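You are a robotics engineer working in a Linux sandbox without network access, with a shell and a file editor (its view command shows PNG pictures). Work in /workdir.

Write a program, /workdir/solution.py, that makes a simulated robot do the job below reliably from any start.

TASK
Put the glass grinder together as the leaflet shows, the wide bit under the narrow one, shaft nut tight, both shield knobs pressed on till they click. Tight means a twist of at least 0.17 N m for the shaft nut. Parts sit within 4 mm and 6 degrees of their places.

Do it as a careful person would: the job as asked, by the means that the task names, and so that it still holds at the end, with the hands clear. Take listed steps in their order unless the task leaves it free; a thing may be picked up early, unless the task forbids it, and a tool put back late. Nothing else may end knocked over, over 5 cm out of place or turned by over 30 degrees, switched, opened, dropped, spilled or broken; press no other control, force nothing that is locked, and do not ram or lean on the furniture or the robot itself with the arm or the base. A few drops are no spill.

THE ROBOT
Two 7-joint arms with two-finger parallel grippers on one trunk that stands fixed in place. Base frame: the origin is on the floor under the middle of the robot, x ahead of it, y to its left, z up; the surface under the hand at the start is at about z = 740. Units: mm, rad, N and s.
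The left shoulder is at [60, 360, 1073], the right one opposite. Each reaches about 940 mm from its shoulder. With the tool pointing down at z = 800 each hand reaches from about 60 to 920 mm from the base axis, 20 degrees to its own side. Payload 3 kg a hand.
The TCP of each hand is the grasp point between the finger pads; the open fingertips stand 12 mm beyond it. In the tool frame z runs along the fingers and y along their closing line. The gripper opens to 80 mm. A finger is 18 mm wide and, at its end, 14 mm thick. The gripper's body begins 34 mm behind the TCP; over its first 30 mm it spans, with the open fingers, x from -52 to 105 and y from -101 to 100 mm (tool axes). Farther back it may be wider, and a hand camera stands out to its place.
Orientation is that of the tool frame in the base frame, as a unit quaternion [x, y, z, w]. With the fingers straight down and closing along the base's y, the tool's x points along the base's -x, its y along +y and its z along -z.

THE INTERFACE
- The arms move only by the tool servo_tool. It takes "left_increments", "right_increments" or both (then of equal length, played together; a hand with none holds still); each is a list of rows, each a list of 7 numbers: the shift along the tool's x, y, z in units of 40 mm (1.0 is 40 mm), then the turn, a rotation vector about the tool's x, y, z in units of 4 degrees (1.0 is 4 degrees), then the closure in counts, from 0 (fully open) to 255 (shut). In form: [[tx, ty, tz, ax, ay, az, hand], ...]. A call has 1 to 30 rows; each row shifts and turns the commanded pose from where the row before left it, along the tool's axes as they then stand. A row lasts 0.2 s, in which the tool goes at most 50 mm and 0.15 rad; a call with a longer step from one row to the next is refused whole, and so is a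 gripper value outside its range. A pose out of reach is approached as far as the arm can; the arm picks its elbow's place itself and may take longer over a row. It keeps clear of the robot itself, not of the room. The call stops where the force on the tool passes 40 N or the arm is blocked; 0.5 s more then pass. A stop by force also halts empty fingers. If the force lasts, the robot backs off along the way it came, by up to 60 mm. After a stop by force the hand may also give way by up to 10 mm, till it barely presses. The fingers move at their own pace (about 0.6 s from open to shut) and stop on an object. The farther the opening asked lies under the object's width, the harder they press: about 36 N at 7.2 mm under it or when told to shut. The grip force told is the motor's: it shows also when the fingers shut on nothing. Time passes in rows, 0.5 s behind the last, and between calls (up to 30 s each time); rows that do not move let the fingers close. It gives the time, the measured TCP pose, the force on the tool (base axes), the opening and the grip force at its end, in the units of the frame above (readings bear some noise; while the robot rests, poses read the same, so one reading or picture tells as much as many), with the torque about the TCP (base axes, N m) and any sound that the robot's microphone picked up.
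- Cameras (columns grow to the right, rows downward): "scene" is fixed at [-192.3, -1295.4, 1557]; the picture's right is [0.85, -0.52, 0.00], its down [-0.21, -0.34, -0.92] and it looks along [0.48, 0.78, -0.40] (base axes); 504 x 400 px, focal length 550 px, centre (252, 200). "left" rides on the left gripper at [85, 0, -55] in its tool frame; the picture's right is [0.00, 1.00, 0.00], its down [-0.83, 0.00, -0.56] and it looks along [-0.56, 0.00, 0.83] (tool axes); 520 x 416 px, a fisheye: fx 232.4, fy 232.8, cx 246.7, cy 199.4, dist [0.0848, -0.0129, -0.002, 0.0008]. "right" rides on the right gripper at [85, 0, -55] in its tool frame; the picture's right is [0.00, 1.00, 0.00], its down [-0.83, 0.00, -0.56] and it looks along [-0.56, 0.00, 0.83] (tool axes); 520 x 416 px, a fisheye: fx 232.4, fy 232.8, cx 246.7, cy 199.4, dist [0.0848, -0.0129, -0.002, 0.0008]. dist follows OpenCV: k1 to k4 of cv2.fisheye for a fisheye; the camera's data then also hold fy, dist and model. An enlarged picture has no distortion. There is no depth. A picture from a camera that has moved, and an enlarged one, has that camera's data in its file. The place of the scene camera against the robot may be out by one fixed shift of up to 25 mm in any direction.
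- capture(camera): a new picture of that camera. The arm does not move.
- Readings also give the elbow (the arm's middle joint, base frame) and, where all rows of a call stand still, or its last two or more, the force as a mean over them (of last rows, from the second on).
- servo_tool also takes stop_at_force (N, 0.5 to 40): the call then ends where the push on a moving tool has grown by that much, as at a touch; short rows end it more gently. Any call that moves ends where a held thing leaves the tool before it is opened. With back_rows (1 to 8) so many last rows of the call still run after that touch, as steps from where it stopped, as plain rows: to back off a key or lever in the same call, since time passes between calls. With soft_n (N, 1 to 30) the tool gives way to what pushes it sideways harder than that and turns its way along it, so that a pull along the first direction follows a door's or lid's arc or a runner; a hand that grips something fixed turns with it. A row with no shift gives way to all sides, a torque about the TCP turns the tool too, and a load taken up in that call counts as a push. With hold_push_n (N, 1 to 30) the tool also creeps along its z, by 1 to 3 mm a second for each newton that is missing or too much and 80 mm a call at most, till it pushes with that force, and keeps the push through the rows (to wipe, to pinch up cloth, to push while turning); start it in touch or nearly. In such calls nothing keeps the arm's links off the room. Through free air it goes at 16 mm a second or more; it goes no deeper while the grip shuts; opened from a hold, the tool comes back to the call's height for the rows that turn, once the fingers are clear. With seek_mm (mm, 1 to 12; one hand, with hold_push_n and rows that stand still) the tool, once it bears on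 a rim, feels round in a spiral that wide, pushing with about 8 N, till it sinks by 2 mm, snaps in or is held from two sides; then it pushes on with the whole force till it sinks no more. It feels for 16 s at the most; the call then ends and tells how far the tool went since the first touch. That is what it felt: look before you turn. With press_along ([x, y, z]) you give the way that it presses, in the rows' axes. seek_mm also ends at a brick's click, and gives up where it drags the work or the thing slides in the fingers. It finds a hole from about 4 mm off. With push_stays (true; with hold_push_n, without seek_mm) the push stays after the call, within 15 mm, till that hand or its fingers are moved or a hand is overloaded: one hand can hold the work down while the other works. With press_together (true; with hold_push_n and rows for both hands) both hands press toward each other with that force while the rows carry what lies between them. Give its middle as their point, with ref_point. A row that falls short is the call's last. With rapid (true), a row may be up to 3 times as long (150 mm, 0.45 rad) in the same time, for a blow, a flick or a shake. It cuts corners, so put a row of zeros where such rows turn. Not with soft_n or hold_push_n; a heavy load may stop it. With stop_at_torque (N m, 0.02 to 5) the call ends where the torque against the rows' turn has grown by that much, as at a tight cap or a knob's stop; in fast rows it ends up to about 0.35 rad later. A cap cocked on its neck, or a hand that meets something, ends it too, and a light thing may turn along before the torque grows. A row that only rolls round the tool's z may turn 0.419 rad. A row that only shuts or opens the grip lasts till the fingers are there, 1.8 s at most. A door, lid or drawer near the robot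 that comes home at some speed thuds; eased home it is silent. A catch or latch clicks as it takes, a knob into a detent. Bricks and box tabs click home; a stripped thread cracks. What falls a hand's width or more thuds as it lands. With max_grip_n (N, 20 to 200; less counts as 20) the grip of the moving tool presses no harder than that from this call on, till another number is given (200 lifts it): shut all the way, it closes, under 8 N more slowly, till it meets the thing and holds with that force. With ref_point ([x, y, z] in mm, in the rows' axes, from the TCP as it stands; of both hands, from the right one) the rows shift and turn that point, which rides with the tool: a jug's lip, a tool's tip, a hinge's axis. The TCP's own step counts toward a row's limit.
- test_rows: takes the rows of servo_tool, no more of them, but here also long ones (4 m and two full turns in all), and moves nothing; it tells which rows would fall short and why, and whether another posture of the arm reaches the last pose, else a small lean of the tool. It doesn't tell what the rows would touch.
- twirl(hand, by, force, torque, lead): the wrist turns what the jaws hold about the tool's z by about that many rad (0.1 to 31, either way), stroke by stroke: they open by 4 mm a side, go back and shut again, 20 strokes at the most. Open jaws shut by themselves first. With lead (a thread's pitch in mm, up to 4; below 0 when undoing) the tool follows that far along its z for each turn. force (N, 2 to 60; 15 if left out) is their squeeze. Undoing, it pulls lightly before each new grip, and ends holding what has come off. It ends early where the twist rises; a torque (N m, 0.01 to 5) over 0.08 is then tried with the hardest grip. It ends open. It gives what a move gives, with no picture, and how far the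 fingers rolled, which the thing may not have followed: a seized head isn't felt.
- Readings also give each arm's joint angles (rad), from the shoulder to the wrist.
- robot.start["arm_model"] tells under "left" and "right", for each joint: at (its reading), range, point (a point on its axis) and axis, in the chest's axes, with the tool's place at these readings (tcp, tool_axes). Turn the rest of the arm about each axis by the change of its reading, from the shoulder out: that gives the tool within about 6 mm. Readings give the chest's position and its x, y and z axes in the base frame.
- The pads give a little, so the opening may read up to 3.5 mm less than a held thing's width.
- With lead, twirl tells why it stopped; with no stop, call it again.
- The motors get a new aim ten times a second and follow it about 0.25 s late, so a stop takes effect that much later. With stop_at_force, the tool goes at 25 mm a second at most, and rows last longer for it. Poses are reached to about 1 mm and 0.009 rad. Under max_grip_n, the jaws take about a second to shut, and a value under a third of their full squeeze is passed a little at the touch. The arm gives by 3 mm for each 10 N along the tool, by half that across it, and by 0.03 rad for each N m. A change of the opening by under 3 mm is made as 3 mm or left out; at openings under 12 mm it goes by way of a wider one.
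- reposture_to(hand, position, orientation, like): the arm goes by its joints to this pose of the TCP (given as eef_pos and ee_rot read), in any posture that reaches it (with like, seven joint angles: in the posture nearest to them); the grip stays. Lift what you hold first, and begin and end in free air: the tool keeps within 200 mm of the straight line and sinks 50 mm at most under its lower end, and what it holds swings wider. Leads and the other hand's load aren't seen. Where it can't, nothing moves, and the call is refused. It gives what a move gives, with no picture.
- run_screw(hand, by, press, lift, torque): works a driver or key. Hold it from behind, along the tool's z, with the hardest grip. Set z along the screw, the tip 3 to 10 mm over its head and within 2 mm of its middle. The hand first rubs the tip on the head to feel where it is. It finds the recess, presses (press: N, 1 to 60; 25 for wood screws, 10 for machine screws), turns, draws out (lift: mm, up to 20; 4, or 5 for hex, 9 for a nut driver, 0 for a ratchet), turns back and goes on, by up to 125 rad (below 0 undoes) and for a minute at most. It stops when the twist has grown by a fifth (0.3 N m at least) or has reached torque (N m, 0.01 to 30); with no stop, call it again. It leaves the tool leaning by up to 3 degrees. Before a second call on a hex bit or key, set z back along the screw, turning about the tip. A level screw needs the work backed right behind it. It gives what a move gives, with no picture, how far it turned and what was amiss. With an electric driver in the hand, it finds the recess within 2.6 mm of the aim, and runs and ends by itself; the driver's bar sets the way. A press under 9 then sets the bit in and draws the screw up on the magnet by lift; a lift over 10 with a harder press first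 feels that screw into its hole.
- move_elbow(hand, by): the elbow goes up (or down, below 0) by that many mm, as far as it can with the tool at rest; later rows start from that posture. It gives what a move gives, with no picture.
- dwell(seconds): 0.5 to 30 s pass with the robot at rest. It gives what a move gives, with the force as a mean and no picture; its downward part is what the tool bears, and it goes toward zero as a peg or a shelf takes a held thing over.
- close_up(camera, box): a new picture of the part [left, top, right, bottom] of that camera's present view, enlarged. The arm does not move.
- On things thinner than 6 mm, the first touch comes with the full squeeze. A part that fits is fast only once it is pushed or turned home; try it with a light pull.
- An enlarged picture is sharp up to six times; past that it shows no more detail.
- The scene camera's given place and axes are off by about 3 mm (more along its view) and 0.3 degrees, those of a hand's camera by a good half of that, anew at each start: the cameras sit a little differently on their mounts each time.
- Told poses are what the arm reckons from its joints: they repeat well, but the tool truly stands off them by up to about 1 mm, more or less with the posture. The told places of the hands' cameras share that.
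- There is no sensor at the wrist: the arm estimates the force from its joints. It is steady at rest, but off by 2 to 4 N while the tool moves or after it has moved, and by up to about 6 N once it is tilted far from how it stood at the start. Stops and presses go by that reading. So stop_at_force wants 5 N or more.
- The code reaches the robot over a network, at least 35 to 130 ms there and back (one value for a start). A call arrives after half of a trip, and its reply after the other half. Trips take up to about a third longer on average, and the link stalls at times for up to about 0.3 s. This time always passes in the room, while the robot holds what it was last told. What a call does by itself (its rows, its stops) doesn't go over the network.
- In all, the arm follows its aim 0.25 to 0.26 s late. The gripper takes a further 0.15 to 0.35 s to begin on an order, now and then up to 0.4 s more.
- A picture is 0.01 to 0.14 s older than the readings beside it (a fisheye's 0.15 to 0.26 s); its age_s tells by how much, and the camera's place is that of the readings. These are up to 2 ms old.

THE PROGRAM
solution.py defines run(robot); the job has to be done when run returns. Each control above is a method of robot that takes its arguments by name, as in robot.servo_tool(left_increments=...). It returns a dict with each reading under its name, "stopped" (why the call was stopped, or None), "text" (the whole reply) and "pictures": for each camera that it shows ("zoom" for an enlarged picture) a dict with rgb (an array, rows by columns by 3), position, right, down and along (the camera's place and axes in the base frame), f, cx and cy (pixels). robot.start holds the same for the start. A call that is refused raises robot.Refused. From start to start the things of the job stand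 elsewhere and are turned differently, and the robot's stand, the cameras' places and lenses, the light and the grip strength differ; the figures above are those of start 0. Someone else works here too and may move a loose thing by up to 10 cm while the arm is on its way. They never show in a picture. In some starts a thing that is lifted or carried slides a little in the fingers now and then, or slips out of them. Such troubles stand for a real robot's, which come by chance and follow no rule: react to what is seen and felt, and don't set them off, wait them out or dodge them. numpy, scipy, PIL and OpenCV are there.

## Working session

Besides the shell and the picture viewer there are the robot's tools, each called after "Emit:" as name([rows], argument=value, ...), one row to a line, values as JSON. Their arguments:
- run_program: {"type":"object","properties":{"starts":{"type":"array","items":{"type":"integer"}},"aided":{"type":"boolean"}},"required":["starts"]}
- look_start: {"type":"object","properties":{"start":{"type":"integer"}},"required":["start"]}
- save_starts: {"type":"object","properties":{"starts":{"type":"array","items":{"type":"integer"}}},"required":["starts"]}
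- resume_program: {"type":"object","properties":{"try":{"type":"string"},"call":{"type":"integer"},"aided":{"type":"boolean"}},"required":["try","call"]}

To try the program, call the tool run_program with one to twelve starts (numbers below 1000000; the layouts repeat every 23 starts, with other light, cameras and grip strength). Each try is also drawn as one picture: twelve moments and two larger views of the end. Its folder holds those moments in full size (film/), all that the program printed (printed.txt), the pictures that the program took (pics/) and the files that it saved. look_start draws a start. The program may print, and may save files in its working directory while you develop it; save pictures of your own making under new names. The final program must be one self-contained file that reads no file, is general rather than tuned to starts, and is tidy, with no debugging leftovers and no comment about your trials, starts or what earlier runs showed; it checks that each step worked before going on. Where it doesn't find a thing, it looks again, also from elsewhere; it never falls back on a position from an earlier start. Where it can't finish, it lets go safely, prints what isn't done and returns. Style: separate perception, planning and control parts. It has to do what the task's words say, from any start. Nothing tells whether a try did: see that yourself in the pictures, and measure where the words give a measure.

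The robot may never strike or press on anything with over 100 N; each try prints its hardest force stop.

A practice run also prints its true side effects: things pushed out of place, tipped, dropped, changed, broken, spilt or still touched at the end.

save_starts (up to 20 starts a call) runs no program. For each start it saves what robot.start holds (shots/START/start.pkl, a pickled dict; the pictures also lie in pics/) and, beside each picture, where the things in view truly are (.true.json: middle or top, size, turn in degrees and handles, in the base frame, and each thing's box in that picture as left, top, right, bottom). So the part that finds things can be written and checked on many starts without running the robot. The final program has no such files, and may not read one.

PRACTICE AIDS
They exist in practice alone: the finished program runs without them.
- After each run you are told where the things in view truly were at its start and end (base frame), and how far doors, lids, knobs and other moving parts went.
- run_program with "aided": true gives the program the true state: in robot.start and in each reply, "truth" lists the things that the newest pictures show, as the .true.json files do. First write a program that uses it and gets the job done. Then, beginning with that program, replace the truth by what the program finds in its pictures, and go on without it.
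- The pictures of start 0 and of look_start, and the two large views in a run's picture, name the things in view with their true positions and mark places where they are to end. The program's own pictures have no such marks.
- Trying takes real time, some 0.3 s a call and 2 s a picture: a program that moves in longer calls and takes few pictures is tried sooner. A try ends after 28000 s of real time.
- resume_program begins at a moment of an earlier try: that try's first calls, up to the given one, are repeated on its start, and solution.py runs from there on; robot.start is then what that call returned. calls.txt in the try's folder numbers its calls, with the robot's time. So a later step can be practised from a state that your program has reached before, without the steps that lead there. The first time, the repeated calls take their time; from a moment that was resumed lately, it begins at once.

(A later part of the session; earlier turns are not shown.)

```bash
cd /workdir; ls; wc -l src/*.py; ls dev; nproc; free -g
```

```text
dev
lay.py
lay2.py
pics
runs
shots
solution.py
src
start0
   189 src/control.py
   309 src/geom.py
   113 src/handle.py
   221 src/job.py
   139 src/kin.py
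   299 src/parts.py
   346 src/plan.py
   168 src/scout.py
   139 src/space.py
   191 src/survey.py
   370 src/vision.py
  2484 total
ba.py
build.py
chk.py
crop.py
d2.py
data.py
e1.py
e2.py
e3.py
e4.py
e5.py
e6.py
e7.py
e8.py
fit1.py
fit2.py
geom_old.py
last.sh
lg.sh
lib0.py
lib1.py
log.py
mk.sh
mont.py
pm.py
pmodels.py
res.sh
sh.sh
sim.py
sub.py
t10.py
t11.py
t12.py
t13.py
t14.py
t15.py
t16.py
t17.py
t18.py
t19.py
t2.py
t20.py
t21.py
t22.py
t23.py
t3.py
t4.py
t5.py
t6.py
t7.py
t8.py
t9.py
t_kin.py
tri.py
2
               total        used        free      shared  buff/cache   available
Mem:               3           0           3           0           0           3
Swap:              0           0           0
```

```bash
cd /workdir; cat src/geom.py src/parts.py
```

```text
import contextlib
import functools
import itertools
import math
from dataclasses import dataclass, field, replace

import cv2
import numpy as np
from scipy.spatial import ConvexHull
from scipy.spatial.transform import Rotation

# ======================================================================
# GEOMETRY: poses are 4 x 4 matrices in mm; angles are in degrees
# ======================================================================

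cv2.setNumThreads(1)
X, Y, Z = np.eye(3)
SAME = np.eye(4)
SIDES = (-1, 1)


def shift(x=0.0, y=0.0, z=0.0):
    pose = SAME.copy()
    pose[:3, 3] = x, y, z
    return pose


def turn(axis, degrees):
    pose = SAME.copy()
    pose[:3, :3] = cv2.Rodrigues(np.asarray(axis, float) * math.radians(degrees))[0]
    return pose


def frame(rotation, origin):
    pose = SAME.copy()
    pose[:3, :3], pose[:3, 3] = rotation, origin
    return pose


def inverse(pose):
    return frame(pose[:3, :3].T, -pose[:3, :3].T @ pose[:3, 3])


def moved(pose, offset):
    return frame(pose[:3, :3], pose[:3, 3] + offset)


def carry(pose, points):
    return np.asarray(points, float) @ pose[:3, :3].T + pose[:3, 3]


def dot(a, b):
    return np.einsum("...i,...i", a, b)


def cross(a, b):
    return a[..., [1, 2, 0]] * b[..., [2, 0, 1]] - a[..., [2, 0, 1]] * b[..., [1, 2, 0]]


def unit(vectors):
    vectors = np.asarray(vectors, float)
    return vectors / (np.sqrt(dot(vectors, vectors))[..., None] + 1e-12)


def length(vector):
    return math.hypot(*vector)


def rotvec(rotation):
    return Rotation.from_matrix(rotation).as_rotvec()


def nudged(pose, step, about):
    """The pose shifted by step[:3] and turned by the rotation vector step[3:] about a point."""
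    rotation = cv2.Rodrigues(np.asarray(step[3:], float))[0]
    return frame(rotation @ pose[:3, :3], about + rotation @ (pose[:3, 3] - about) + step[:3])


def angle_of(cosine):
    return math.degrees(math.acos(min(max(cosine, -1.0), 1.0)))


def angle_between(a, b):
    return angle_of(np.dot(a, b) / (length(a) * length(b) + 1e-12))


def gap(a, b):
    """Distance and angle between two poses."""
    return length(a[:3, 3] - b[:3, 3]), angle_of(((a[:3, :3] * b[:3, :3]).sum() - 1) / 2)


def between(a, b, share):
    rotation = a[:3, :3] @ cv2.Rodrigues(rotvec(a[:3, :3].T @ b[:3, :3]) * share)[0]
    return frame(rotation, a[:3, 3] + share * (b[:3, 3] - a[:3, 3]))


def heading(vector):
    return math.degrees(math.atan2(vector[1], vector[0]))


def flat_pose(x, y, z, yaw):
    return shift(x, y, z) @ turn(Z, yaw)


def levelled(pose, z):
    return flat_pose(*pose[:2, 3], z, heading(pose[:3, 0]))


def ring(count):
    """Level unit vectors, evenly spread."""
    angles = (np.arange(count) + 0.5) * 2 * math.pi / count
    return np.stack([np.cos(angles), np.sin(angles), 0 * angles], 1)


class Shape:
    """A rigid body of boxes and turned pieces: its edges for the cameras, its bulk for the planner."""

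    def __init__(self, spacing):
        self.spacing = spacing
        self.boxes = np.zeros((0, 2, 3))
        self.rods = np.zeros((0, 5))
        self.skin = np.zeros((0, 3))
        # Edge samples: point, tangent, the two face normals, radius, side of a round flank, weight.
        self.edges = np.zeros((0, 15))

    def _add_edges(self, points, tangent, first, second, radius=0.0, side=0.0, weight=1.0):
        rows = np.zeros((len(points), 15))
        rows[:, 0:3], rows[:, 3:6], rows[:, 6:9], rows[:, 9:12] = points, tangent, first, second
        rows[:, 12:] = radius, side, weight
        if weight > 0:
            self.edges = np.vstack([self.edges, rows])

    def line(self, a, b, first, second, radius=0.0, side=0.0, weight=1.0):
        """A straight edge between two faces with the given normals."""
        way = np.subtract(b, a)
        count = max(2, round(length(way) / self.spacing))
        points = a + np.outer((np.arange(count) + 0.5) / count, way)
        self._add_edges(points, unit(way), first, second, radius, side, weight)
        return self

    def circle(self, radius, z, first=(0, 1), second=(-1, 0), at=(0, 0), weight=1.0):
        """A round edge between two faces, whose normals are given as (outward, upward)."""
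        out = ring(max(12, round(2 * math.pi * radius / self.spacing)))
        self._add_edges(out * radius + (*at, z), np.cross(Z, out), out * first[0] + Z * first[1],
                        out * second[0] + Z * second[1], weight=weight)
        return self

    def box(self, xs, ys, zs, rounding=0.0, weight=1.0, foot=0.5):
        """A box between the given bounds; foot weighs the edges on which it stands."""
        bounds = np.sort(np.array([xs, ys, zs], float), axis=1).T
        self.boxes = np.vstack([self.boxes, [bounds]])
        for axis, si, sj in itertools.product(range(3), (0, 1), (0, 1)):
            i, j = (axis + 1) % 3, (axis + 2) % 3
            first, second = np.eye(3)[i] * (2 * si - 1), np.eye(3)[j] * (2 * sj - 1)
            a, b = ends = bounds.copy()
            ends[:, i], ends[:, j] = bounds[si, i], bounds[sj, j]
            self.skin = np.vstack([self.skin, np.linspace(a, b, math.ceil(length(b - a) / (2 * self.spacing)) + 1)])
            inward, along = -rounding * (first + second), rounding * np.eye(3)[axis]
            share = foot if first[2] + second[2] < 0 else 1.0
            self.line(a + inward + along, b + inward - along, first, second, rounding, 0, weight * share)
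        return self

    def turned(self, profile, at=(0, 0), weight=1.0, foot=0.5):
        """A body of revolution; the profile of (radius, z) runs outward, upward and then inward."""
        profile = np.array(profile, float)
        steps = np.diff(profile, axis=0)
        normals = unit(np.stack([steps[:, 1], -steps[:, 0]], 1))
        for k in range(1, len(profile) - 1):
            share = foot if profile[k, 1] == profile[:, 1].min() else 1.0
            if np.cross((*steps[k - 1], 0), (*steps[k], 0))[2] < 0:
                share *= 0.5
            self.circle(*profile[k], normals[k - 1], normals[k], at, weight * share)
        for (r0, z0), (r1, z1) in zip(profile[:-1], profile[1:]):
            if z1 <= z0:
                continue
            self.rods = np.vstack([self.rods, [*at, min(r0, r1), z0, z1]])
            for side in (-1, 1) if r0 == r1 else ():
                self.line((*at, z0), (*at, z1), 0, 0, r0, side, weight)
            for radius, z in np.linspace((r0, z0), (r1, z1), math.ceil((z1 - z0) / (6 * self.spacing)) + 1):
                self.skin = np.vstack([self.skin, ring(16) * radius + (*at, z)])
        return self

    def joined(self, other, offset):
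        """Adds another body, shifted."""
        self.boxes = np.vstack([self.boxes, other.boxes + offset])
        self.rods = np.vstack([self.rods, other.rods + (*offset[:2], 0, offset[2], offset[2])])
        self.skin = np.vstack([self.skin, other.skin + offset])
        self.edges = np.vstack([self.edges, other.edges + (*offset, *[0] * 12)])
        return self

    def bounds(self):
        return np.array([self.skin.min(0), self.skin.max(0)])

    def centre(self):
        return self.bounds.mean(0)

    def radius(self):
        return length(self.bounds[1] - self.bounds[0]) / 2

    def corners(self):
        """The corners of its convex hull."""
        return self.skin[ConvexHull(self.skin).vertices]

    def cases(self):
        """The bounds of its boxes and of its rods."""
        radii = self.rods[:, 2:3]
        low, high = (np.hstack([self.rods[:, :2] + side * radii, self.rods[:, end, None]]) for side, end in ((-1, 3), (1, 4)))
        return np.vstack([self.boxes, np.stack([low, high], 1)])

    def pieces(self):
        """The eight corners of each of these cases."""
        picks = np.array(list(itertools.product((0, 1), repeat=3)))
        return self.cases[:, picks, np.arange(3)]

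    def extent(self, pose):
        """The middle and the half sizes of an upright box around the body in a pose."""
        return np.array([carry(pose, self.centre), abs(pose[:3, :3]) @ (self.bounds[1] - self.centre)])

    def distance(self, points, margin=np.inf):
        """How far each point (own frame) is from the body, up to a margin; negative inside."""
        near = ((self.cases[:, 0] < points.max(0) + margin) & (self.cases[:, 1] > points.min(0) - margin)).all(1)
        boxes, rods = self.boxes[near[:len(self.boxes)]], self.rods[near[len(self.boxes):]]
        x, y, z = points.T[:, None]
        gaps, least = [], np.full(len(points), margin)
        if len(boxes):
            low, high = boxes.transpose(1, 2, 0)[..., None]
            gaps.append([np.maximum(low[k] - values, values - high[k]) for k, values in enumerate((x, y, z))])
        if len(rods):
            u, v, radius, low, high = rods.T[..., None]
            gaps.append([np.sqrt((x - u) ** 2 + (y - v) ** 2) - radius, np.maximum(low - z, z - high)])
        for beyond in gaps:
            outside = np.sqrt(sum(np.maximum(each, 0) ** 2 for each in beyond))
            least = np.minimum(least, (outside + np.minimum(functools.reduce(np.maximum, beyond), 0)).min(0))
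        return least

    def near(self, points, margin):
        """Those of the points (own frame) that lie within a margin of its bounds."""
        inside = abs(points - self.centre) < self.bounds[1] - self.centre + margin
        return points[inside[:, 0] & inside[:, 1] & inside[:, 2]]

    def hides(self, points, eye, lead=2.0):
        """For each point (own frame): does this body stand between it and the eye, the eye's own case left aside?"""
        hidden = np.zeros(len(points), bool)
        if not len(points):
            return hidden
        near = ((self.cases[:, 0] < np.maximum(points.max(0), eye))
                & (self.cases[:, 1] > np.minimum(points.min(0), eye))).all(1)
        boxes, rods = self.boxes[near[:len(self.boxes)]], self.rods[near[len(self.boxes):]]
        rays = eye - points
        far = np.sqrt(dot(rays, rays))
        start, way = points.T[:, None], (rays.T / far + 1e-9)[:, None]
        if len(boxes):
            a, b = ((boxes[:, end].T[..., None] + inset - start) / way for end, inset in ((0, 0.45), (1, -0.45)))
            enter, leave = np.minimum(a, b).max(0), np.maximum(a, b).min(0)
            hidden |= (np.maximum(enter, lead) < np.minimum(leave, far - 28)).any(0)
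        if len(rods):
            u, v, radius, low, high = rods.T[..., None]
            x, y, slope = start[0] - u, start[1] - v, way[0] ** 2 + way[1] ** 2
            middle = -(x * way[0] + y * way[1]) / slope
            half = np.sqrt(np.maximum(middle ** 2 - (x * x + y * y - (radius - 0.3) ** 2) / slope, 0))
            a, b = (low - start[2]) / way[2], (high - start[2]) / way[2]
            enter, leave = np.maximum(middle - half, np.minimum(a, b)), np.minimum(middle + half, np.maximum(a, b))
            hidden |= (np.maximum(enter, lead) < np.minimum(leave, far - 28)).any(0)
        return hidden

    def squashed(self, axis, ratio):
        """Its edges alone, drawn together along an axis."""
        shape = Shape(self.spacing)
        shape.skin, shape.edges = self.skin, self.edges.copy()
        shape.edges[:, :3] -= (1 - ratio) * np.outer((self.edges[:, :3] - self.centre) @ axis, axis)
        shape.edges[:, 12] *= ratio
        return shape

    def outline(self, edges, eye):
        """Those of some edge samples that are in sight of the eye: points, outward ways, weights, which are contours."""
        look = unit(eye - edges[:, :3])
        first, second = dot(edges[:, 6:9], look), dot(edges[:, 9:12], look)
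        facing = (edges[:, 13] != 0) | (np.maximum(first, second) > 0.05)
        edges, look, contour = edges[facing], look[facing], np.minimum(first, second)[facing] < 0.05
        point, tangent, ridge = edges[:, :3], edges[:, 3:6], unit(edges[:, 6:9] + edges[:, 9:12])
        radius, side, weight = edges[:, 12:].T
        sideways = cross(tangent, look)
        slant = np.sqrt(dot(sideways, sideways)) + 1e-9
        sideways /= slant[:, None]
        outward = sideways * np.where(side != 0, side, np.where(dot(sideways, ridge) < 0, -1, 1))[:, None]
        sine = np.minimum(radius / (slant * length(eye - self.centre)), 1)[:, None]
        grazing = outward * np.sqrt(1 - sine ** 2) + cross(sideways, tangent) * sine
        point = point + radius[:, None] * np.where(contour[:, None], grazing, ridge)
        weight = weight * np.where(contour, 1.0, 0.6 / (1 + 2 * radius) ** 2) * np.minimum(3 * slant, 1)
        keep = np.flatnonzero(weight > 0.04)
        keep = keep[~self.hides(point[keep], eye)]
        return point[keep], outward[keep], weight[keep], contour[keep]


def clearance(shape, pose, other, other_pose, cap):
    """The gap between two bodies, up to cap; negative where they overlap."""
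    relative = inverse(pose) @ other_pose
    least = cap
    for body, points in ((shape, carry(relative, other.skin)), (other, carry(inverse(relative), shape.skin))):
        points = body.near(points, max(least, 0.0))
        if len(points):
            least = min(least, body.distance(points, max(least, 0.0)).min())
    return least
from geom import *

# ======================================================================
# THE KIT: each part's frame lies under its middle, upright as assembled
# ======================================================================

TABLE = 740.0
DECK = 70.0


def housing_shape():
    """Origin under the shaft; the long slot is at the back, toward +y."""
    shape = Shape(2.5).box((-120, 120), (-90, 100), (0, DECK), 3, foot=0.3)
    shape.turned([(0, DECK), (6.4, DECK), (6.4, 85), (4, 85), (4, 149.2), (3.2, 150), (0, 150)])
    for a in SIDES:
        shape.turned([(0, DECK), (10.3, DECK), (10.3, 92), (7.6, 92), (6.3, 90.7), (6.3, DECK)], (107 * a, 0))
        shape.box((-84, 84), (90 + 1.85 * a, 90 + 5.4 * a), (DECK, 84), 1.5)
        for b in SIDES:
            shape.box((102 * a + 1.85 * b, 102 * a + 5.4 * b), (18, 82), (DECK, 84), 1.5)
            shape.box((90.8 * a, 95.8 * a), (55 * b, 75 * b), (DECK, 77), 1.8)
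            shape.box((68 * a, 88 * a), (75.8 * b, 80.8 * b), (DECK, 77), 1.8)
    return shape


def tray_shape():
    shape = Shape(2.0).box((-90, 90), (-75, 75), (0, 4), 0.3, weight=0.3)
    shape.turned([(0, 4), (11, 4), (11, 14), (7.35, 14), (7.35, 4)])
    for a in SIDES:
        shape.box((87 * a, 90 * a), (-75, 75), (4, 24), 0.3, foot=0)
        shape.box((-87, 87), (72 * a, 75 * a), (4, 24), 0.3, foot=0)
        for b in SIDES:
            shape.turned([(0, 4), (5.5, 4), (5.5, 24), (3, 24), (3, 29.2), (2.2, 30), (0, 30)], (68 * a, 52 * b))
            shape.box((-15.6, 15.6), (23 * a + 8.6 * b, 23 * a + 11.6 * b), (4, 10), 1)
            shape.box((12.6 * b, 15.6 * b), (23 * a - 8.6, 23 * a + 8.6), (4, 10), 1)
    return shape


def grid_shape():
    """The rib runs along its +x edge, the notch is in its -x edge."""
    shape = Shape(2.0).box((-28.5, 40.5), (-75, 75), (0, 5), weight=0).box((40.5, 44.5), (-75, 75), (0, 17), 1)
    for z, normal, weight in ((0, -Z, 0.5), (5, Z, 1.0)):
        shape.line((-28.5, -35, z), (-28.5, 35, z), normal, -X, weight=weight)
        for a in SIDES:
            shape.line((-44.5, 75 * a, z), (40.5, 75 * a, z), normal, a * Y, weight=weight)
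            shape.line((-44.5, 35 * a, z), (-28.5, 35 * a, z), normal, -a * Y, weight=weight)
            shape.line((-44.5, 35 * a, 0.8 * z), (-44.5, 75 * a, 0.8 * z), normal, -X, weight=weight)
    for a in SIDES:
        shape.box((-44.5, -28.5), (35 * a, 75 * a), (0, 5), weight=0)
        shape.circle(3.5, 4, at=(23, 52 * a), weight=2).circle(3.25, 4, at=(-5, 52 * a), weight=2)
    return shape


def shield_shape():
    shape = Shape(2.5).box((-120, 120), (-40, 40), (0, 4)).box((-30, 30), (-6, 6), (4, 20), 1.5)
    for a in SIDES:
        shape.circle(4, 4, at=(107 * a, 0))
    return shape


def ring_shape(radius, height, edge, bore, lead_in, bands=()):
    shape = Shape(1.2).turned([(bore, 0), (radius - edge, 0), (radius, edge), (radius, height - edge),
                               (radius - edge, height), (bore, height)], foot=1)
    for z, up in ((0, -1), (height, 1)):
        shape.circle(bore + lead_in, z, (0, up), (-1, 0), weight=0.7).circle(bore, z - up * lead_in, (0, up), (-1, 0))
    for z in bands:
        shape.circle(radius, z, (1, 0.01), (1, -0.01), weight=0.5)
    return shape


def knob_shape():
    shape = Shape(1.2).turned([(0, 0), (10, 0), (10, 12), (7.5, 14), (0, 14)], foot=1)
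    return shape.circle(3.2, 0, (0, -1), (-1, 0), weight=2)


def block_shape(x, y, z, rounding):
    return Shape(1.5).box((-x / 2, x / 2), (-y / 2, y / 2), (0, z), rounding, foot=1)


def fence_shape():
    shape = Shape(1.5).box((-55, 55), (-6, 6), (7, 24), 1, foot=1)
    for a in SIDES:
        shape.turned([(0, 0), (2.75, 0), (2.75, 7), (0, 7)], (40 * a, 0))
    return shape


def post_shape():
    return Shape(1.5).turned([(0, 0), (6, 0), (6, 112), (9, 112), (9, 116), (3, 116), (3, 127.2), (2.2, 128), (0, 128)])


def board_shape():
    """Origin between the two cups for the posts."""
    shape = Shape(3.0).box((-149, 30), (-52, 177), (0, 14), 1.5)
    for a in SIDES:
        shape.turned([(0, 14), (11, 14), (11, 28), (7.5, 28), (7.5, 14)], (0, 27.5 * a))
        shape.box((-20, 20), (105 + 25 * a, 111 + 25 * a), (14, 25), 1)
    return shape


def rack_shape():
    shape = Shape(2.5).box((-48.5, 48.5), (-66.5, 66.5), (0, 12), 1.5)
    for slot, a in itertools.product((-45, 0, 45), SIDES):
        shape.box((-43, 43), (slot + 2 * a, slot + 8 * a), (12, 28), 1)
    return shape


@functools.lru_cache(None)
def hand_shape(opening):
    """The gripper in the tool's frame, with its camera and the wrist behind it."""
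    shape = Shape(3.0)
    for a in SIDES:
        for half, inner, outer, zs in ((9, 0, 14, (-6, 12)), (10, 4, 21, (-16, -6)), (10.5, 9, 26.5, (-34, -16))):
            shape.box((-half, half), (a * (opening / 2 + inner), a * (opening / 2 + outer)), zs, weight=0)
    for xs, half, zs in (((-21, 21), 101, (-52, -34)), ((-26, 26), 104, (-75, -52)), ((-33, 33), 104, (-115, -75)),
                         ((-52, -24), 18, (-82, -45)), ((71, 106), 14, (-82, -48)), ((26, 80), 6, (-98, -64)),
                         ((-47, 47), 90, (-160, -112))):
        shape.box(xs, (-half, half), zs, weight=0)
    return shape.turned([(0, -260), (50, -260), (50, -160), (0, -160)], weight=0)


def pads_shapes(opening):
    """The black pads as plain blocks, and those of their edges that the hand's camera sees sharply."""
    blocks, edges = Shape(1.0), Shape(1.0)
    for a in SIDES:
        blocks.box((-8.8, 8.8), (a * (opening / 2 + 0.7), a * (opening / 2 + 9.5)), (-5.6, 9.25), foot=1)
        for ends in (((8.8, 9.5, -4.5), (8.8, 9.5, 7.3)), ((8.8, 2, 9.25), (8.8, 8.3, 9.25)), ((-8.8, 1.5, -5.6), (-8.8, 6, -5.6))):
            edges.line(*(ends + Y * opening / 2) * (1, a, 1), X, -Z)
    edges.skin = blocks.skin
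    return blocks, edges


@dataclass
class Pinch:
    """Two faces by which a part can be held.

    Its frame closes along y; half is its extent along x and z; the part is wider by bulge on the fingers' way there.
    """
    pose: np.ndarray
    width: float
    half: tuple
    cost: float = 0.0
    bulge: float = 0.0


@dataclass(eq=False)
class Kind:
    """What is known about one sort of thing.

    Twins are turns that leave it the same, lies the ways it can rest; bears tells that things can lie on it, coloured
    how much of its rim shows its colour, and squeeze by how many mm at most the fingers may close on it.
    """
    name: str
    shape: Shape
    colour: str
    twins: list = field(default_factory=lambda: [np.eye(4)])
    lies: list = field(default_factory=lambda: [np.eye(4)])
    pinches: list = field(default_factory=list)
    is_round: bool = False
    bears: bool = False
    coloured: float = 0.6
    squeeze: float = math.inf

    @property
    def is_soft(self):
        return math.isfinite(self.squeeze)

    @property
    def can_be_set_down(self):
        return self.shape.radius < 30

    def about_centre(self, rotation):
        return shift(*self.shape.centre) @ rotation @ shift(*-self.shape.centre)

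    def symmetries(self):
        spins = [turn(Z, angle) for angle in range(0, 360, 15 if self.is_round else 360)]
        return np.array([self.about_centre(spin @ twin) for twin in self.twins for spin in spins])

    def gap(self, a, b):
        """Distance and angle between two poses, as far as they can be told apart."""
        distance = length(carry(a, self.shape.centre) - carry(b, self.shape.centre))
        if self.is_round:
            return distance, min(angle_between((a @ twin)[:3, 2], b[:3, 2]) for twin in self.twins)
        return distance, min(gap(a @ twin, b)[1] for twin in self.twins)

    def resting(self, rotation, x, y, z):
        """Its pose with the given turn, its middle over (x, y) and its lowest point at z."""
        middle = carry(rotation, self.shape.centre)
        return moved(rotation, (x - middle[0], y - middle[1], z - carry(rotation, self.shape.corners)[:, 2].min()))


ROUND_ABOUT, OVER, ON_BACK, ON_END = turn(Z, 180), turn(X, 180), turn(X, 90), turn(Y, 90)
BOX_TWINS = [SAME, ROUND_ABOUT, OVER, turn(Y, 180)]
ACROSS = turn(Z, 90)


def round_kind(name, shape, colour, twins, lies, **rest):
    width, _, height = shape.bounds[1] - shape.bounds[0]
    pinch = Pinch(shift(0, 0, height / 2), round(width + 0.2), (0, height / 2 - 0.5))
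    return Kind(name, shape, colour, twins, lies, [pinch], True, **rest)


def block_kind(name, colour, x, y, z, rounding, **rest):
    middle = shift(0, 0, z / 2)
    pinches = [Pinch(middle, y, (x / 2, z / 2)), Pinch(middle @ ACROSS, x, (y / 2, z / 2)),
               Pinch(middle @ ON_BACK, z, (x / 2, y / 2))]
    return Kind(name, block_shape(x, y, z, rounding), colour, BOX_TWINS, [SAME, ON_BACK, ON_END],
                [pinch for pinch in pinches if pinch.width < 70], **rest)


LEAFLET = Kind("leaflet", Shape(6).box((0, 4), (-210, 210), (0, 297), foot=1), "white", lies=[turn(Y, 30)])
HOUSING = Kind("housing", housing_shape(), "teal", bears=True)
BOARD = Kind("board", board_shape(), "wood", bears=True)
RACK = Kind("rack", rack_shape(), "wood", [SAME, ROUND_ABOUT], bears=True)
TRAY = Kind("water tray", tray_shape(), "white", [SAME, ROUND_ABOUT], bears=True, pinches=[
    Pinch(shift(0, 73.5, 14), 3, (60, 10)), Pinch(shift(88.5, 0, 14) @ ACROSS, 3, (45, 10))])
GRID = Kind("work grid", grid_shape(), "grey", bears=True, pinches=[Pinch(shift(42.5, 0, 11) @ ACROSS, 4, (75, 6))])
SHIELD = Kind("eye shield", shield_shape(), "grey", [SAME, ROUND_ABOUT], bears=True, pinches=[
    Pinch(shift(0, 0, 12), 12, (30, 8)), Pinch(shift(0, 0, 12) @ ACROSS, 60, (6, 8), 1.5)])
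SEAL = round_kind("shaft seal", ring_shape(12, 8, 0.9, 4.15, 0.1), "red", [SAME, OVER], [SAME, ON_BACK], squeeze=2.0)
WIDE_BIT = round_kind("wide bit", ring_shape(12.55, 25, 0.5, 4.2, 1, (4, 21)), "brass", [SAME, OVER], [SAME, ON_BACK])
NARROW_BIT = round_kind("narrow bit", ring_shape(8.5, 20, 0.5, 4.2, 1, (7, 13)), "brass", [SAME, OVER], [SAME, ON_BACK])
NUT = round_kind("shaft nut", ring_shape(12.4, 12, 0.2, 4.2, 0.1), "black", [SAME, OVER], [SAME, ON_BACK])
KNOB = round_kind("shield knob", knob_shape(), "black", [SAME], [SAME, ON_BACK, OVER])
POST = Kind("shield post", post_shape(), "grey", lies=[SAME, turn(X, 88.5)], is_round=True,
            pinches=[Pinch(shift(0, 0, 60), 12, (0, 50), bulge=6)])
FILLER = block_kind("filler block", "blue", 24, 16, 25, 1)
SPONGE = block_kind("wick sponge", "yellow", 24, 16, 42, 1.5, squeeze=3.5)
WIDE_GUARD = block_kind("wide guard", "yellow", 160, 3, 85, 0.5)
NARROW_GUARD = block_kind("narrow guard", "yellow", 56, 3, 85, 0.5)
FENCE = Kind("fence", fence_shape(), "orange", [SAME, ROUND_ABOUT], [SAME, ON_BACK, OVER], [
    Pinch(shift(0, 0, 15.5), 12, (55, 8.5)), Pinch(shift(0, 0, 15.5) @ ON_BACK, 17, (36, 6))])

# The holders, and what stands in them when the kit is laid out.
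LOADS = {BOARD: [(POST, (0, 27.5, 14)), (POST, (0, -27.5, 14))],
         RACK: [(WIDE_GUARD, (0, -45, 12)), (NARROW_GUARD, (0, 0, 12)), (NARROW_GUARD, (0, 45, 12))]}


def loaded(holder, colour):
    shape = Shape(holder.shape.spacing).joined(holder.shape, np.zeros(3))
    for kind, offset in LOADS[holder]:
        shape.joined(kind.shape, np.array(offset))
    return Kind(holder.name, shape, colour, coloured=0.3)


@dataclass(eq=False)
class Step:
    """A part's seat in the housing's frame.

    It begins to engage entry mm above the seat. Its mates are the earlier steps whose parts take it, each with the
    place where they meet. The first grasp takes it no farther than short mm above the seat, with up to push N.
    """
    name: str
    kind: Kind
    seat: np.ndarray
    entry: float
    mates: list = field(default_factory=list)
    short: float = 0.0
    push: float = 12.0
    screwed: bool = False
    clicks: bool = False


def leaflet_steps():
    """The leaflet's steps, in its order."""
    tray = Step("water tray", TRAY, shift(0, 0, DECK), 15)
    grids = [Step("work grid", GRID, turn(Z, 90 - 90 * a) @ shift(45, 0, 94), 6, [(tray, (68 * a, 52 * b)) for b in SIDES])
             for a in SIDES]
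    posts = [Step("shield post", POST, shift(107 * a, 0, DECK), 22) for a in SIDES]
    pins = [(post, (107 * a, 0)) for a, post in zip(SIDES, posts)]
    return [
        tray,
        Step("shaft seal", SEAL, shift(0, 0, 85), 65, short=25, push=28),
        Step("filler block", FILLER, shift(0, -23, 74), 6, [(tray, (12 * a, -23)) for a in SIDES]),
        Step("wick sponge", SPONGE, shift(0, 23, 74), 6, [(tray, (12 * a, 23)) for a in SIDES]),
        Step("wide bit", WIDE_BIT, shift(0, 0, 93), 57),
        Step("narrow bit", NARROW_BIT, shift(0, 0, 118), 32),
        Step("shaft nut", NUT, shift(0, 0, 138), 12, screwed=True),
        *grids,
        Step("fence", FENCE, shift(0, -52, 92), 7, [(grid, (40 * a, -52)) for a, grid in zip(SIDES, grids)]),
        Step("wide guard", WIDE_GUARD, shift(0, 90, DECK), 14),
        *[Step("narrow guard", NARROW_GUARD, shift(102 * a, 50, DECK) @ ACROSS, 14) for a in SIDES],
        *posts,
        Step("eye shield", SHIELD, shift(0, 0, 186), 12, pins),
        *[Step("shield knob", KNOB, shift(*place, 190), 8, [(post, place)], push=28, clicks=True) for post, place in pins]]


@dataclass(eq=False)
class Thing:
    """One piece of the kit, and where it is thought to be."""
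    kind: Kind
    pose: np.ndarray

    @property
    def centre(self):
        return carry(self.pose, self.kind.shape.centre)

    @property
    def body(self):
        return self.kind.shape, self.pose
```

```bash
cd /workdir; cat src/kin.py src/space.py
```

```text
from survey import *

# ======================================================================
# PLANNING: kinematics
# ======================================================================

DOWNWARD = turn(Y, 180)


def tool_pose(position, yaw=0.0, lean=0.0):
    """A hand over a point; its camera looks toward yaw, and lean tips the fingers that way."""
    return shift(*position) @ turn(Z, yaw) @ turn(Y, -lean) @ DOWNWARD


def lean_and_yaw(pose):
    """Splits a hand's orientation into a lean from straight down (rotation vector) and a yaw."""
    axis = np.cross(-Z, pose[:3, 2])
    lean = unit(axis) * math.radians(angle_between(-Z, pose[:3, 2]))
    upright = cv2.Rodrigues(-lean)[0] @ pose[:3, :3]
    return lean, heading(-upright[:, 0])


class Kinematics:
    """One arm's joints, for many poses at a time."""

    def __init__(self, start, hand):
        model = start["arm_model"][hand]
        chest = frame(Rotation.from_matrix(np.transpose(start["chest axes"])).as_matrix(), start["chest position"])
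        self.at = np.array(model["at"])
        self.low, self.high = np.transpose(model["range"])
        self.points = carry(chest, model["point"])
        self.axes = unit(np.array(model["axis"]) @ chest[:3, :3].T)
        self.tool = chest @ frame(Rotation.from_matrix(np.transpose(model["tool_axes"])).as_matrix(), model["tcp"])
        self.skew = np.array([np.cross(np.eye(3), axis) for axis in self.axes])
        self.shoulder = self.points[0]
        self.mirror = float(np.sign(self.axes[0, 2]))
        wrist = carry(inverse(self.tool), self.points[5])
        self.wrist_depth, self.wrist_offset = -wrist[2], length(wrist[:2])

    def forward(self, joints):
        """Tool poses, joint points and joint axes."""
        count = len(joints)
        rotation, origin = np.tile(np.eye(3), (count, 1, 1)), np.zeros((count, 3))
        points, axes = np.zeros((2, count, 7, 3))
        angles = (joints - self.at)[:, :, None, None]
        steps = np.eye(3) + np.sin(angles) * self.skew + (1 - np.cos(angles)) * (self.skew @ self.skew)
        for k in range(7):
            points[:, k] = rotation @ self.points[k] + origin
            axes[:, k] = rotation @ self.axes[k]
            rotation = rotation @ steps[:, k]
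            origin = points[:, k] - rotation @ self.points[k]
        poses = np.tile(np.eye(4), (count, 1, 1))
        poses[:, :3, :3] = rotation @ self.tool[:3, :3]
        poses[:, :3, 3] = rotation @ self.tool[:3, 3] + origin
        return poses, points, axes

    def _converge(self, targets, joints, rounds, pull):
        """Damped least squares; pull draws the elbow toward the plane above the shoulder."""
        lever = 300.0
        for _ in range(rounds):
            poses, points, axes = self.forward(joints)
            error = np.hstack([(targets[:, :3, 3] - poses[:, :3, 3]) / lever,
                               rotvec(targets[:, :3, :3] @ poses[:, :3, :3].transpose(0, 2, 1))])
            jacobian = np.concatenate([np.cross(axes, poses[:, None, :3, 3] - points) / lever, axes], 2)
            wish = np.zeros_like(joints)
            wish[:, 2] = -pull * joints[:, 2]
            rest = error - np.einsum("nji,nj->ni", jacobian, wish)
            square = jacobian.transpose(0, 2, 1) @ jacobian + 2e-3 * np.eye(6)
            step = wish + (jacobian @ np.linalg.solve(square, rest[:, :, None]))[:, :, 0]
            joints = joints + step / np.maximum(1, np.abs(step).max(1, keepdims=True) / 0.35)
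            joints[:, :6] = np.clip(joints[:, :6], self.low[:6], self.high[:6])
            joints[:, 3] = np.maximum(joints[:, 3], 0.56)
        return joints, np.linalg.norm(error, axis=1) * lever

    def stretch(self, tools):
        """How far from the shoulder the wrist has to be at least for each pose."""
        way = tools[..., :3, 3] - self.wrist_depth * tools[..., :3, 2] - self.shoulder
        along = (way * tools[..., :3, 2]).sum(-1)
        return np.hypot(along, np.sqrt(np.maximum((way ** 2).sum(-1) - along ** 2, 0)) - self.wrist_offset)

    def links(self, joints):
        """The middles of balls that fill the forearm and the wrist."""
        _, (points,), (axes,) = self.forward(np.array([joints], float))
        elbow, wrist, bulge = points[3], points[5], 68 * axes[5]
        return np.array([*np.linspace(elbow, wrist, 5), wrist + bulge, wrist - bulge, points[6]])

    def spare(self, joints):
        """How far the joints are from their ends and from a stretched elbow (rad)."""
        room = np.minimum(joints - self.low, self.high - joints)
        return np.minimum(room.min(-1), 1.5 * (joints[..., 3] - 0.56))

    def solve(self, targets):
        """Elbow-up postures for the poses, and the room that each leaves (negative: out of reach)."""
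        targets = np.asarray(targets)
        way = targets[:, :3, 3] - self.shoulder
        bearing = np.arctan2(way[:, 1], way[:, 0])
        yaws = np.radians([lean_and_yaw(pose)[1] for pose in targets])
        joints = np.tile([0.0, 0.35, 0.0, 1.8, 0.0, 1.0, 0.0], (len(targets), 1))
        joints[:, 0], joints[:, 6] = self.mirror * bearing, self.mirror * (bearing - yaws)
        joints, _ = self._converge(targets, joints, 14, 0.5)
        joints, error = self._converge(targets, joints, 8, 0.0)
        middle = (self.low[6] + self.high[6]) / 2
        joints[:, 6] = (joints[:, 6] - middle + math.pi) % (2 * math.pi) - math.pi + middle
        return joints, np.where(error < 1.0, self.spare(joints), -error / 100)

    def track(self, joints, path):
        """The postures along a path of close poses, from a given posture, and the least room on it."""
        postures, room = [], np.inf
        joints = np.array([joints], float)
        for pose in path:
            joints, error = self._converge(pose[None], joints, 4, 0.0)
            postures.append(joints[0])
            room = min(room, self.spare(joints[0]) if error[0] < 4 else -1.0)
            if room < 0:
                break
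        return np.array(postures), room


def straight(a, b, step=40.0, swing=7.0):
    """Poses from a (left out) to b, at most step mm and swing degrees apart."""
    distance, angle = gap(a, b)
    count = max(1, math.ceil(distance / step), math.ceil(angle / swing))
    return [between(a, b, (k + 1) / count) for k in range(count)]


def sweep(a, b, long_way, step=40.0, swing=7.0):
    """Like straight, but the hand's lean and its yaw change apart, the yaw the short or the long way round."""
    (lean_a, yaw_a), (lean_b, yaw_b) = lean_and_yaw(a), lean_and_yaw(b)
    change = (yaw_b - yaw_a + 180) % 360 - 180
    if long_way:
        change -= math.copysign(360, change)
    angle = abs(change) + math.degrees(length(lean_b - lean_a))
    count = max(1, math.ceil(gap(a, b)[0] / step), math.ceil(angle / swing))
    path = []
    for share in (np.arange(count) + 1) / count:
        lean = cv2.Rodrigues(lean_a + share * (lean_b - lean_a))[0]
        rotation = lean @ (turn(Z, yaw_a + share * change) @ DOWNWARD)[:3, :3]
        path.append(frame(rotation, a[:3, 3] + share * (b[:3, 3] - a[:3, 3])))
    return path
from kin import *

# ======================================================================
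# PLANNING: free space, paths and viewpoints
# ======================================================================

LINK_RADIUS = 60.0
LINK = Shape(15.0).turned([(0, -50), (LINK_RADIUS, -50), (LINK_RADIUS, 50), (0, 50)], weight=0)
FULL_STRETCH = 712.0
CRUISING = 50.0


def parking_pose(arm):
    return tool_pose((420, 480 * arm.side, 1100))


def arm_bodies(arm, tool, joints, opening):
    return [(hand_shape(round(opening)), tool)] + [(LINK, shift(*ball)) for ball in arm.kinematics.links(joints)]


class Space:
    """Tells how much room a body or an arm has among obstacles."""

    def __init__(self, bodies):
        self.bodies = list(bodies)
        self.middles, self.halves = np.stack([shape.extent(pose) for shape, pose in self.bodies], 1)

    def nearby(self, middle, half, margin):
        """The obstacles that may lie within a margin of an upright box, the nearest first."""
        gaps = (abs(self.middles - middle) - self.halves - half).max(1)
        return [self.bodies[k] for k in np.argsort(gaps)[:(gaps < margin).sum()]]

    def room(self, shape, pose, cap, least=-np.inf):
        """The gap to the nearest obstacle, up to cap; it gives up once that is under least."""
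        for body in self.nearby(*shape.extent(pose), cap):
            cap = clearance(shape, pose, *body, cap)
            if cap < least:
                break
        return cap

    def distance(self, points, cap):
        bodies = self.nearby((points.max(0) + points.min(0)) / 2, np.ptp(points, axis=0) / 2, cap)
        distances = (shape.distance(carry(inverse(pose), points), cap) for shape, pose in bodies)
        return functools.reduce(np.minimum, distances, np.full(len(points), cap))

    def link_room(self, arm, joints):
        return self.distance(arm.kinematics.links(joints), 2 * LINK_RADIUS).min() - LINK_RADIUS


def reach_cost(arm, tools):
    """A first price for poses of the hand by their lean and by the arm's stretch; infinite out of reach."""
    lean = np.degrees(np.arccos(np.clip(-tools[..., 2, 2], -1, 1)))
    stretch = arm.kinematics.stretch(tools)
    cost = (lean / 45) ** 2 + np.maximum(0, (stretch - FULL_STRETCH + 50) / 50) ** 2
    return np.where((stretch < FULL_STRETCH) & (lean < 100), cost, np.inf)


def joint_cost(spare):
    return np.where(spare > 0.12, 2 * np.maximum(0, 1 - spare / 0.6) ** 2, np.inf)


def withdrawn(arm, pose, offset):
    """A pose of the hand shifted, and drawn toward the shoulder where that would take it out of reach."""
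    most = max(FULL_STRETCH - 12, arm.kinematics.stretch(pose))
    inward = unit((arm.kinematics.shoulder - pose[:3, 3]) * (1, 1, 0))
    pose = moved(pose, offset)
    return moved(pose, inward * max(0.0, 1.1 * (arm.kinematics.stretch(pose) - most)))


def climb(arm, pose, height):
    """Poses from a given one up to a height."""
    rise = max(height - pose[2, 3], 0.5)
    return [withdrawn(arm, pose, Z * part) for part in np.linspace(0, rise, math.ceil((rise - 1) / 20) + 1)]


def find_path(arm, target, space):
    """A way for a hand and its load: the legs of poses up and across, and the one down to the target; or None."""
    start = arm.pose
    shapes = [(hand_shape(round(arm.opening)), SAME)] + ([(arm.load.kind.shape, arm.hold)] if arm.load else [])
    corners = np.vstack([carry(own, shape.corners) for shape, own in shapes])

    def is_free(poses, margin):
        return all(space.room(shape, pose @ own, margin, margin) >= margin for shape, own in shapes
                   for pose in poses[len(poses) // 2::-1] + poses[len(poses) // 2 + 1:])

    def is_high(poses):
        return all(carry(pose, corners)[:, 2].min() > TABLE + CRUISING for pose in poses)

    def is_in_reach(poses):
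        postures, spare = arm.kinematics.track(arm.joints, poses)
        return spare > 0.03 and all(space.link_room(arm, joints) > 0 for joints in postures[1::2])

    if arm.kinematics.solve([target])[1][0] < 0:
        return None
    is_short = gap(start, target)[0] < 40 and gap(start, target)[1] < 15
    lowest = min(start[2, 3], target[2, 3])
    middle = np.array([520.0, 250.0 * arm.side, 1050.0])
    detours = [[]] + [[tool_pose(middle, yaw * arm.side)] for yaw in (-60, -130, 10)]
    for detour, rise in itertools.product(detours, (0, 25, 55, 90, 130, 180, 240, 310)):
        up, down = climb(arm, start, lowest + rise), climb(arm, target, lowest + rise)[::-1]
        stops, up, down = [up[-1], *detour, down[0]], up[1:], down[1:]
        for long_ways in itertools.product((False, True), repeat=len(stops) - 1):
            across = [sweep(a, b, long_way) for a, b, long_way in zip(stops, stops[1:], long_ways)]
            way = sum(across, [])
            if ((is_free(way, 2) if is_short else is_high(way) and is_free(stops[:1] + way, 22))
                    and is_free(up[1:] + down[:-1], 0) and is_in_reach(up[1::2] + way + down[::-2][::-1])):
                return [up, *across], down
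    return None


def find_viewpoint(arms, centre, radius, space, blockers, earlier):
    """An arm and a pose from which its camera sees a ball well, and from another side than the earlier eyes."""
    probes = centre + np.vstack([ring(6) * radius * 0.5, Z * 0])
    options = []
    for arm in arms:
        for farther, lean, yaw in itertools.product((1.0, 1.4, 2.0), (-22, 0, 18), range(0, 360, 20)):
            tool = tool_pose((0, 0, 0), yaw, lean)
            camera = tool @ arm.camera.mount
            eye = centre - camera[:3, 2] * (165 + 1.1 * radius) * farther
            tool = moved(tool, eye - camera[:3, 3])
            alike = sum(max(0.0, 1 - angle_between(eye - centre, other - centre) / 55) ** 2 for other in earlier)
            distance, angle = gap(arm.pose, tool)
            cost = reach_cost(arm, tool) + 1.5 * (farther - 1) + 8 * alike + distance / 700 + angle / 300
            options.append((float(cost), arm, tool, eye))
    best = (np.inf, None, None)
    for cost, arm, tool, eye in sorted(options, key=lambda option: option[0]):
        if cost >= best[0]:
            break
        hidden = np.zeros(len(probes), bool)
        for shape, pose in blockers:
            hidden |= shape.hides(carry(inverse(pose), probes), carry(inverse(pose), eye))
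        cost += 8 * hidden.mean()
        if cost >= best[0] or space.room(hand_shape(round(arm.opening)), tool, 28, 27) < 27:
            continue
        (joints,), (spare,) = arm.kinematics.solve([tool])
        cost += joint_cost(spare)
        if cost < best[0] and space.link_room(arm, joints) > 15:
            best = (cost, arm, tool)
    return best[1:]
```

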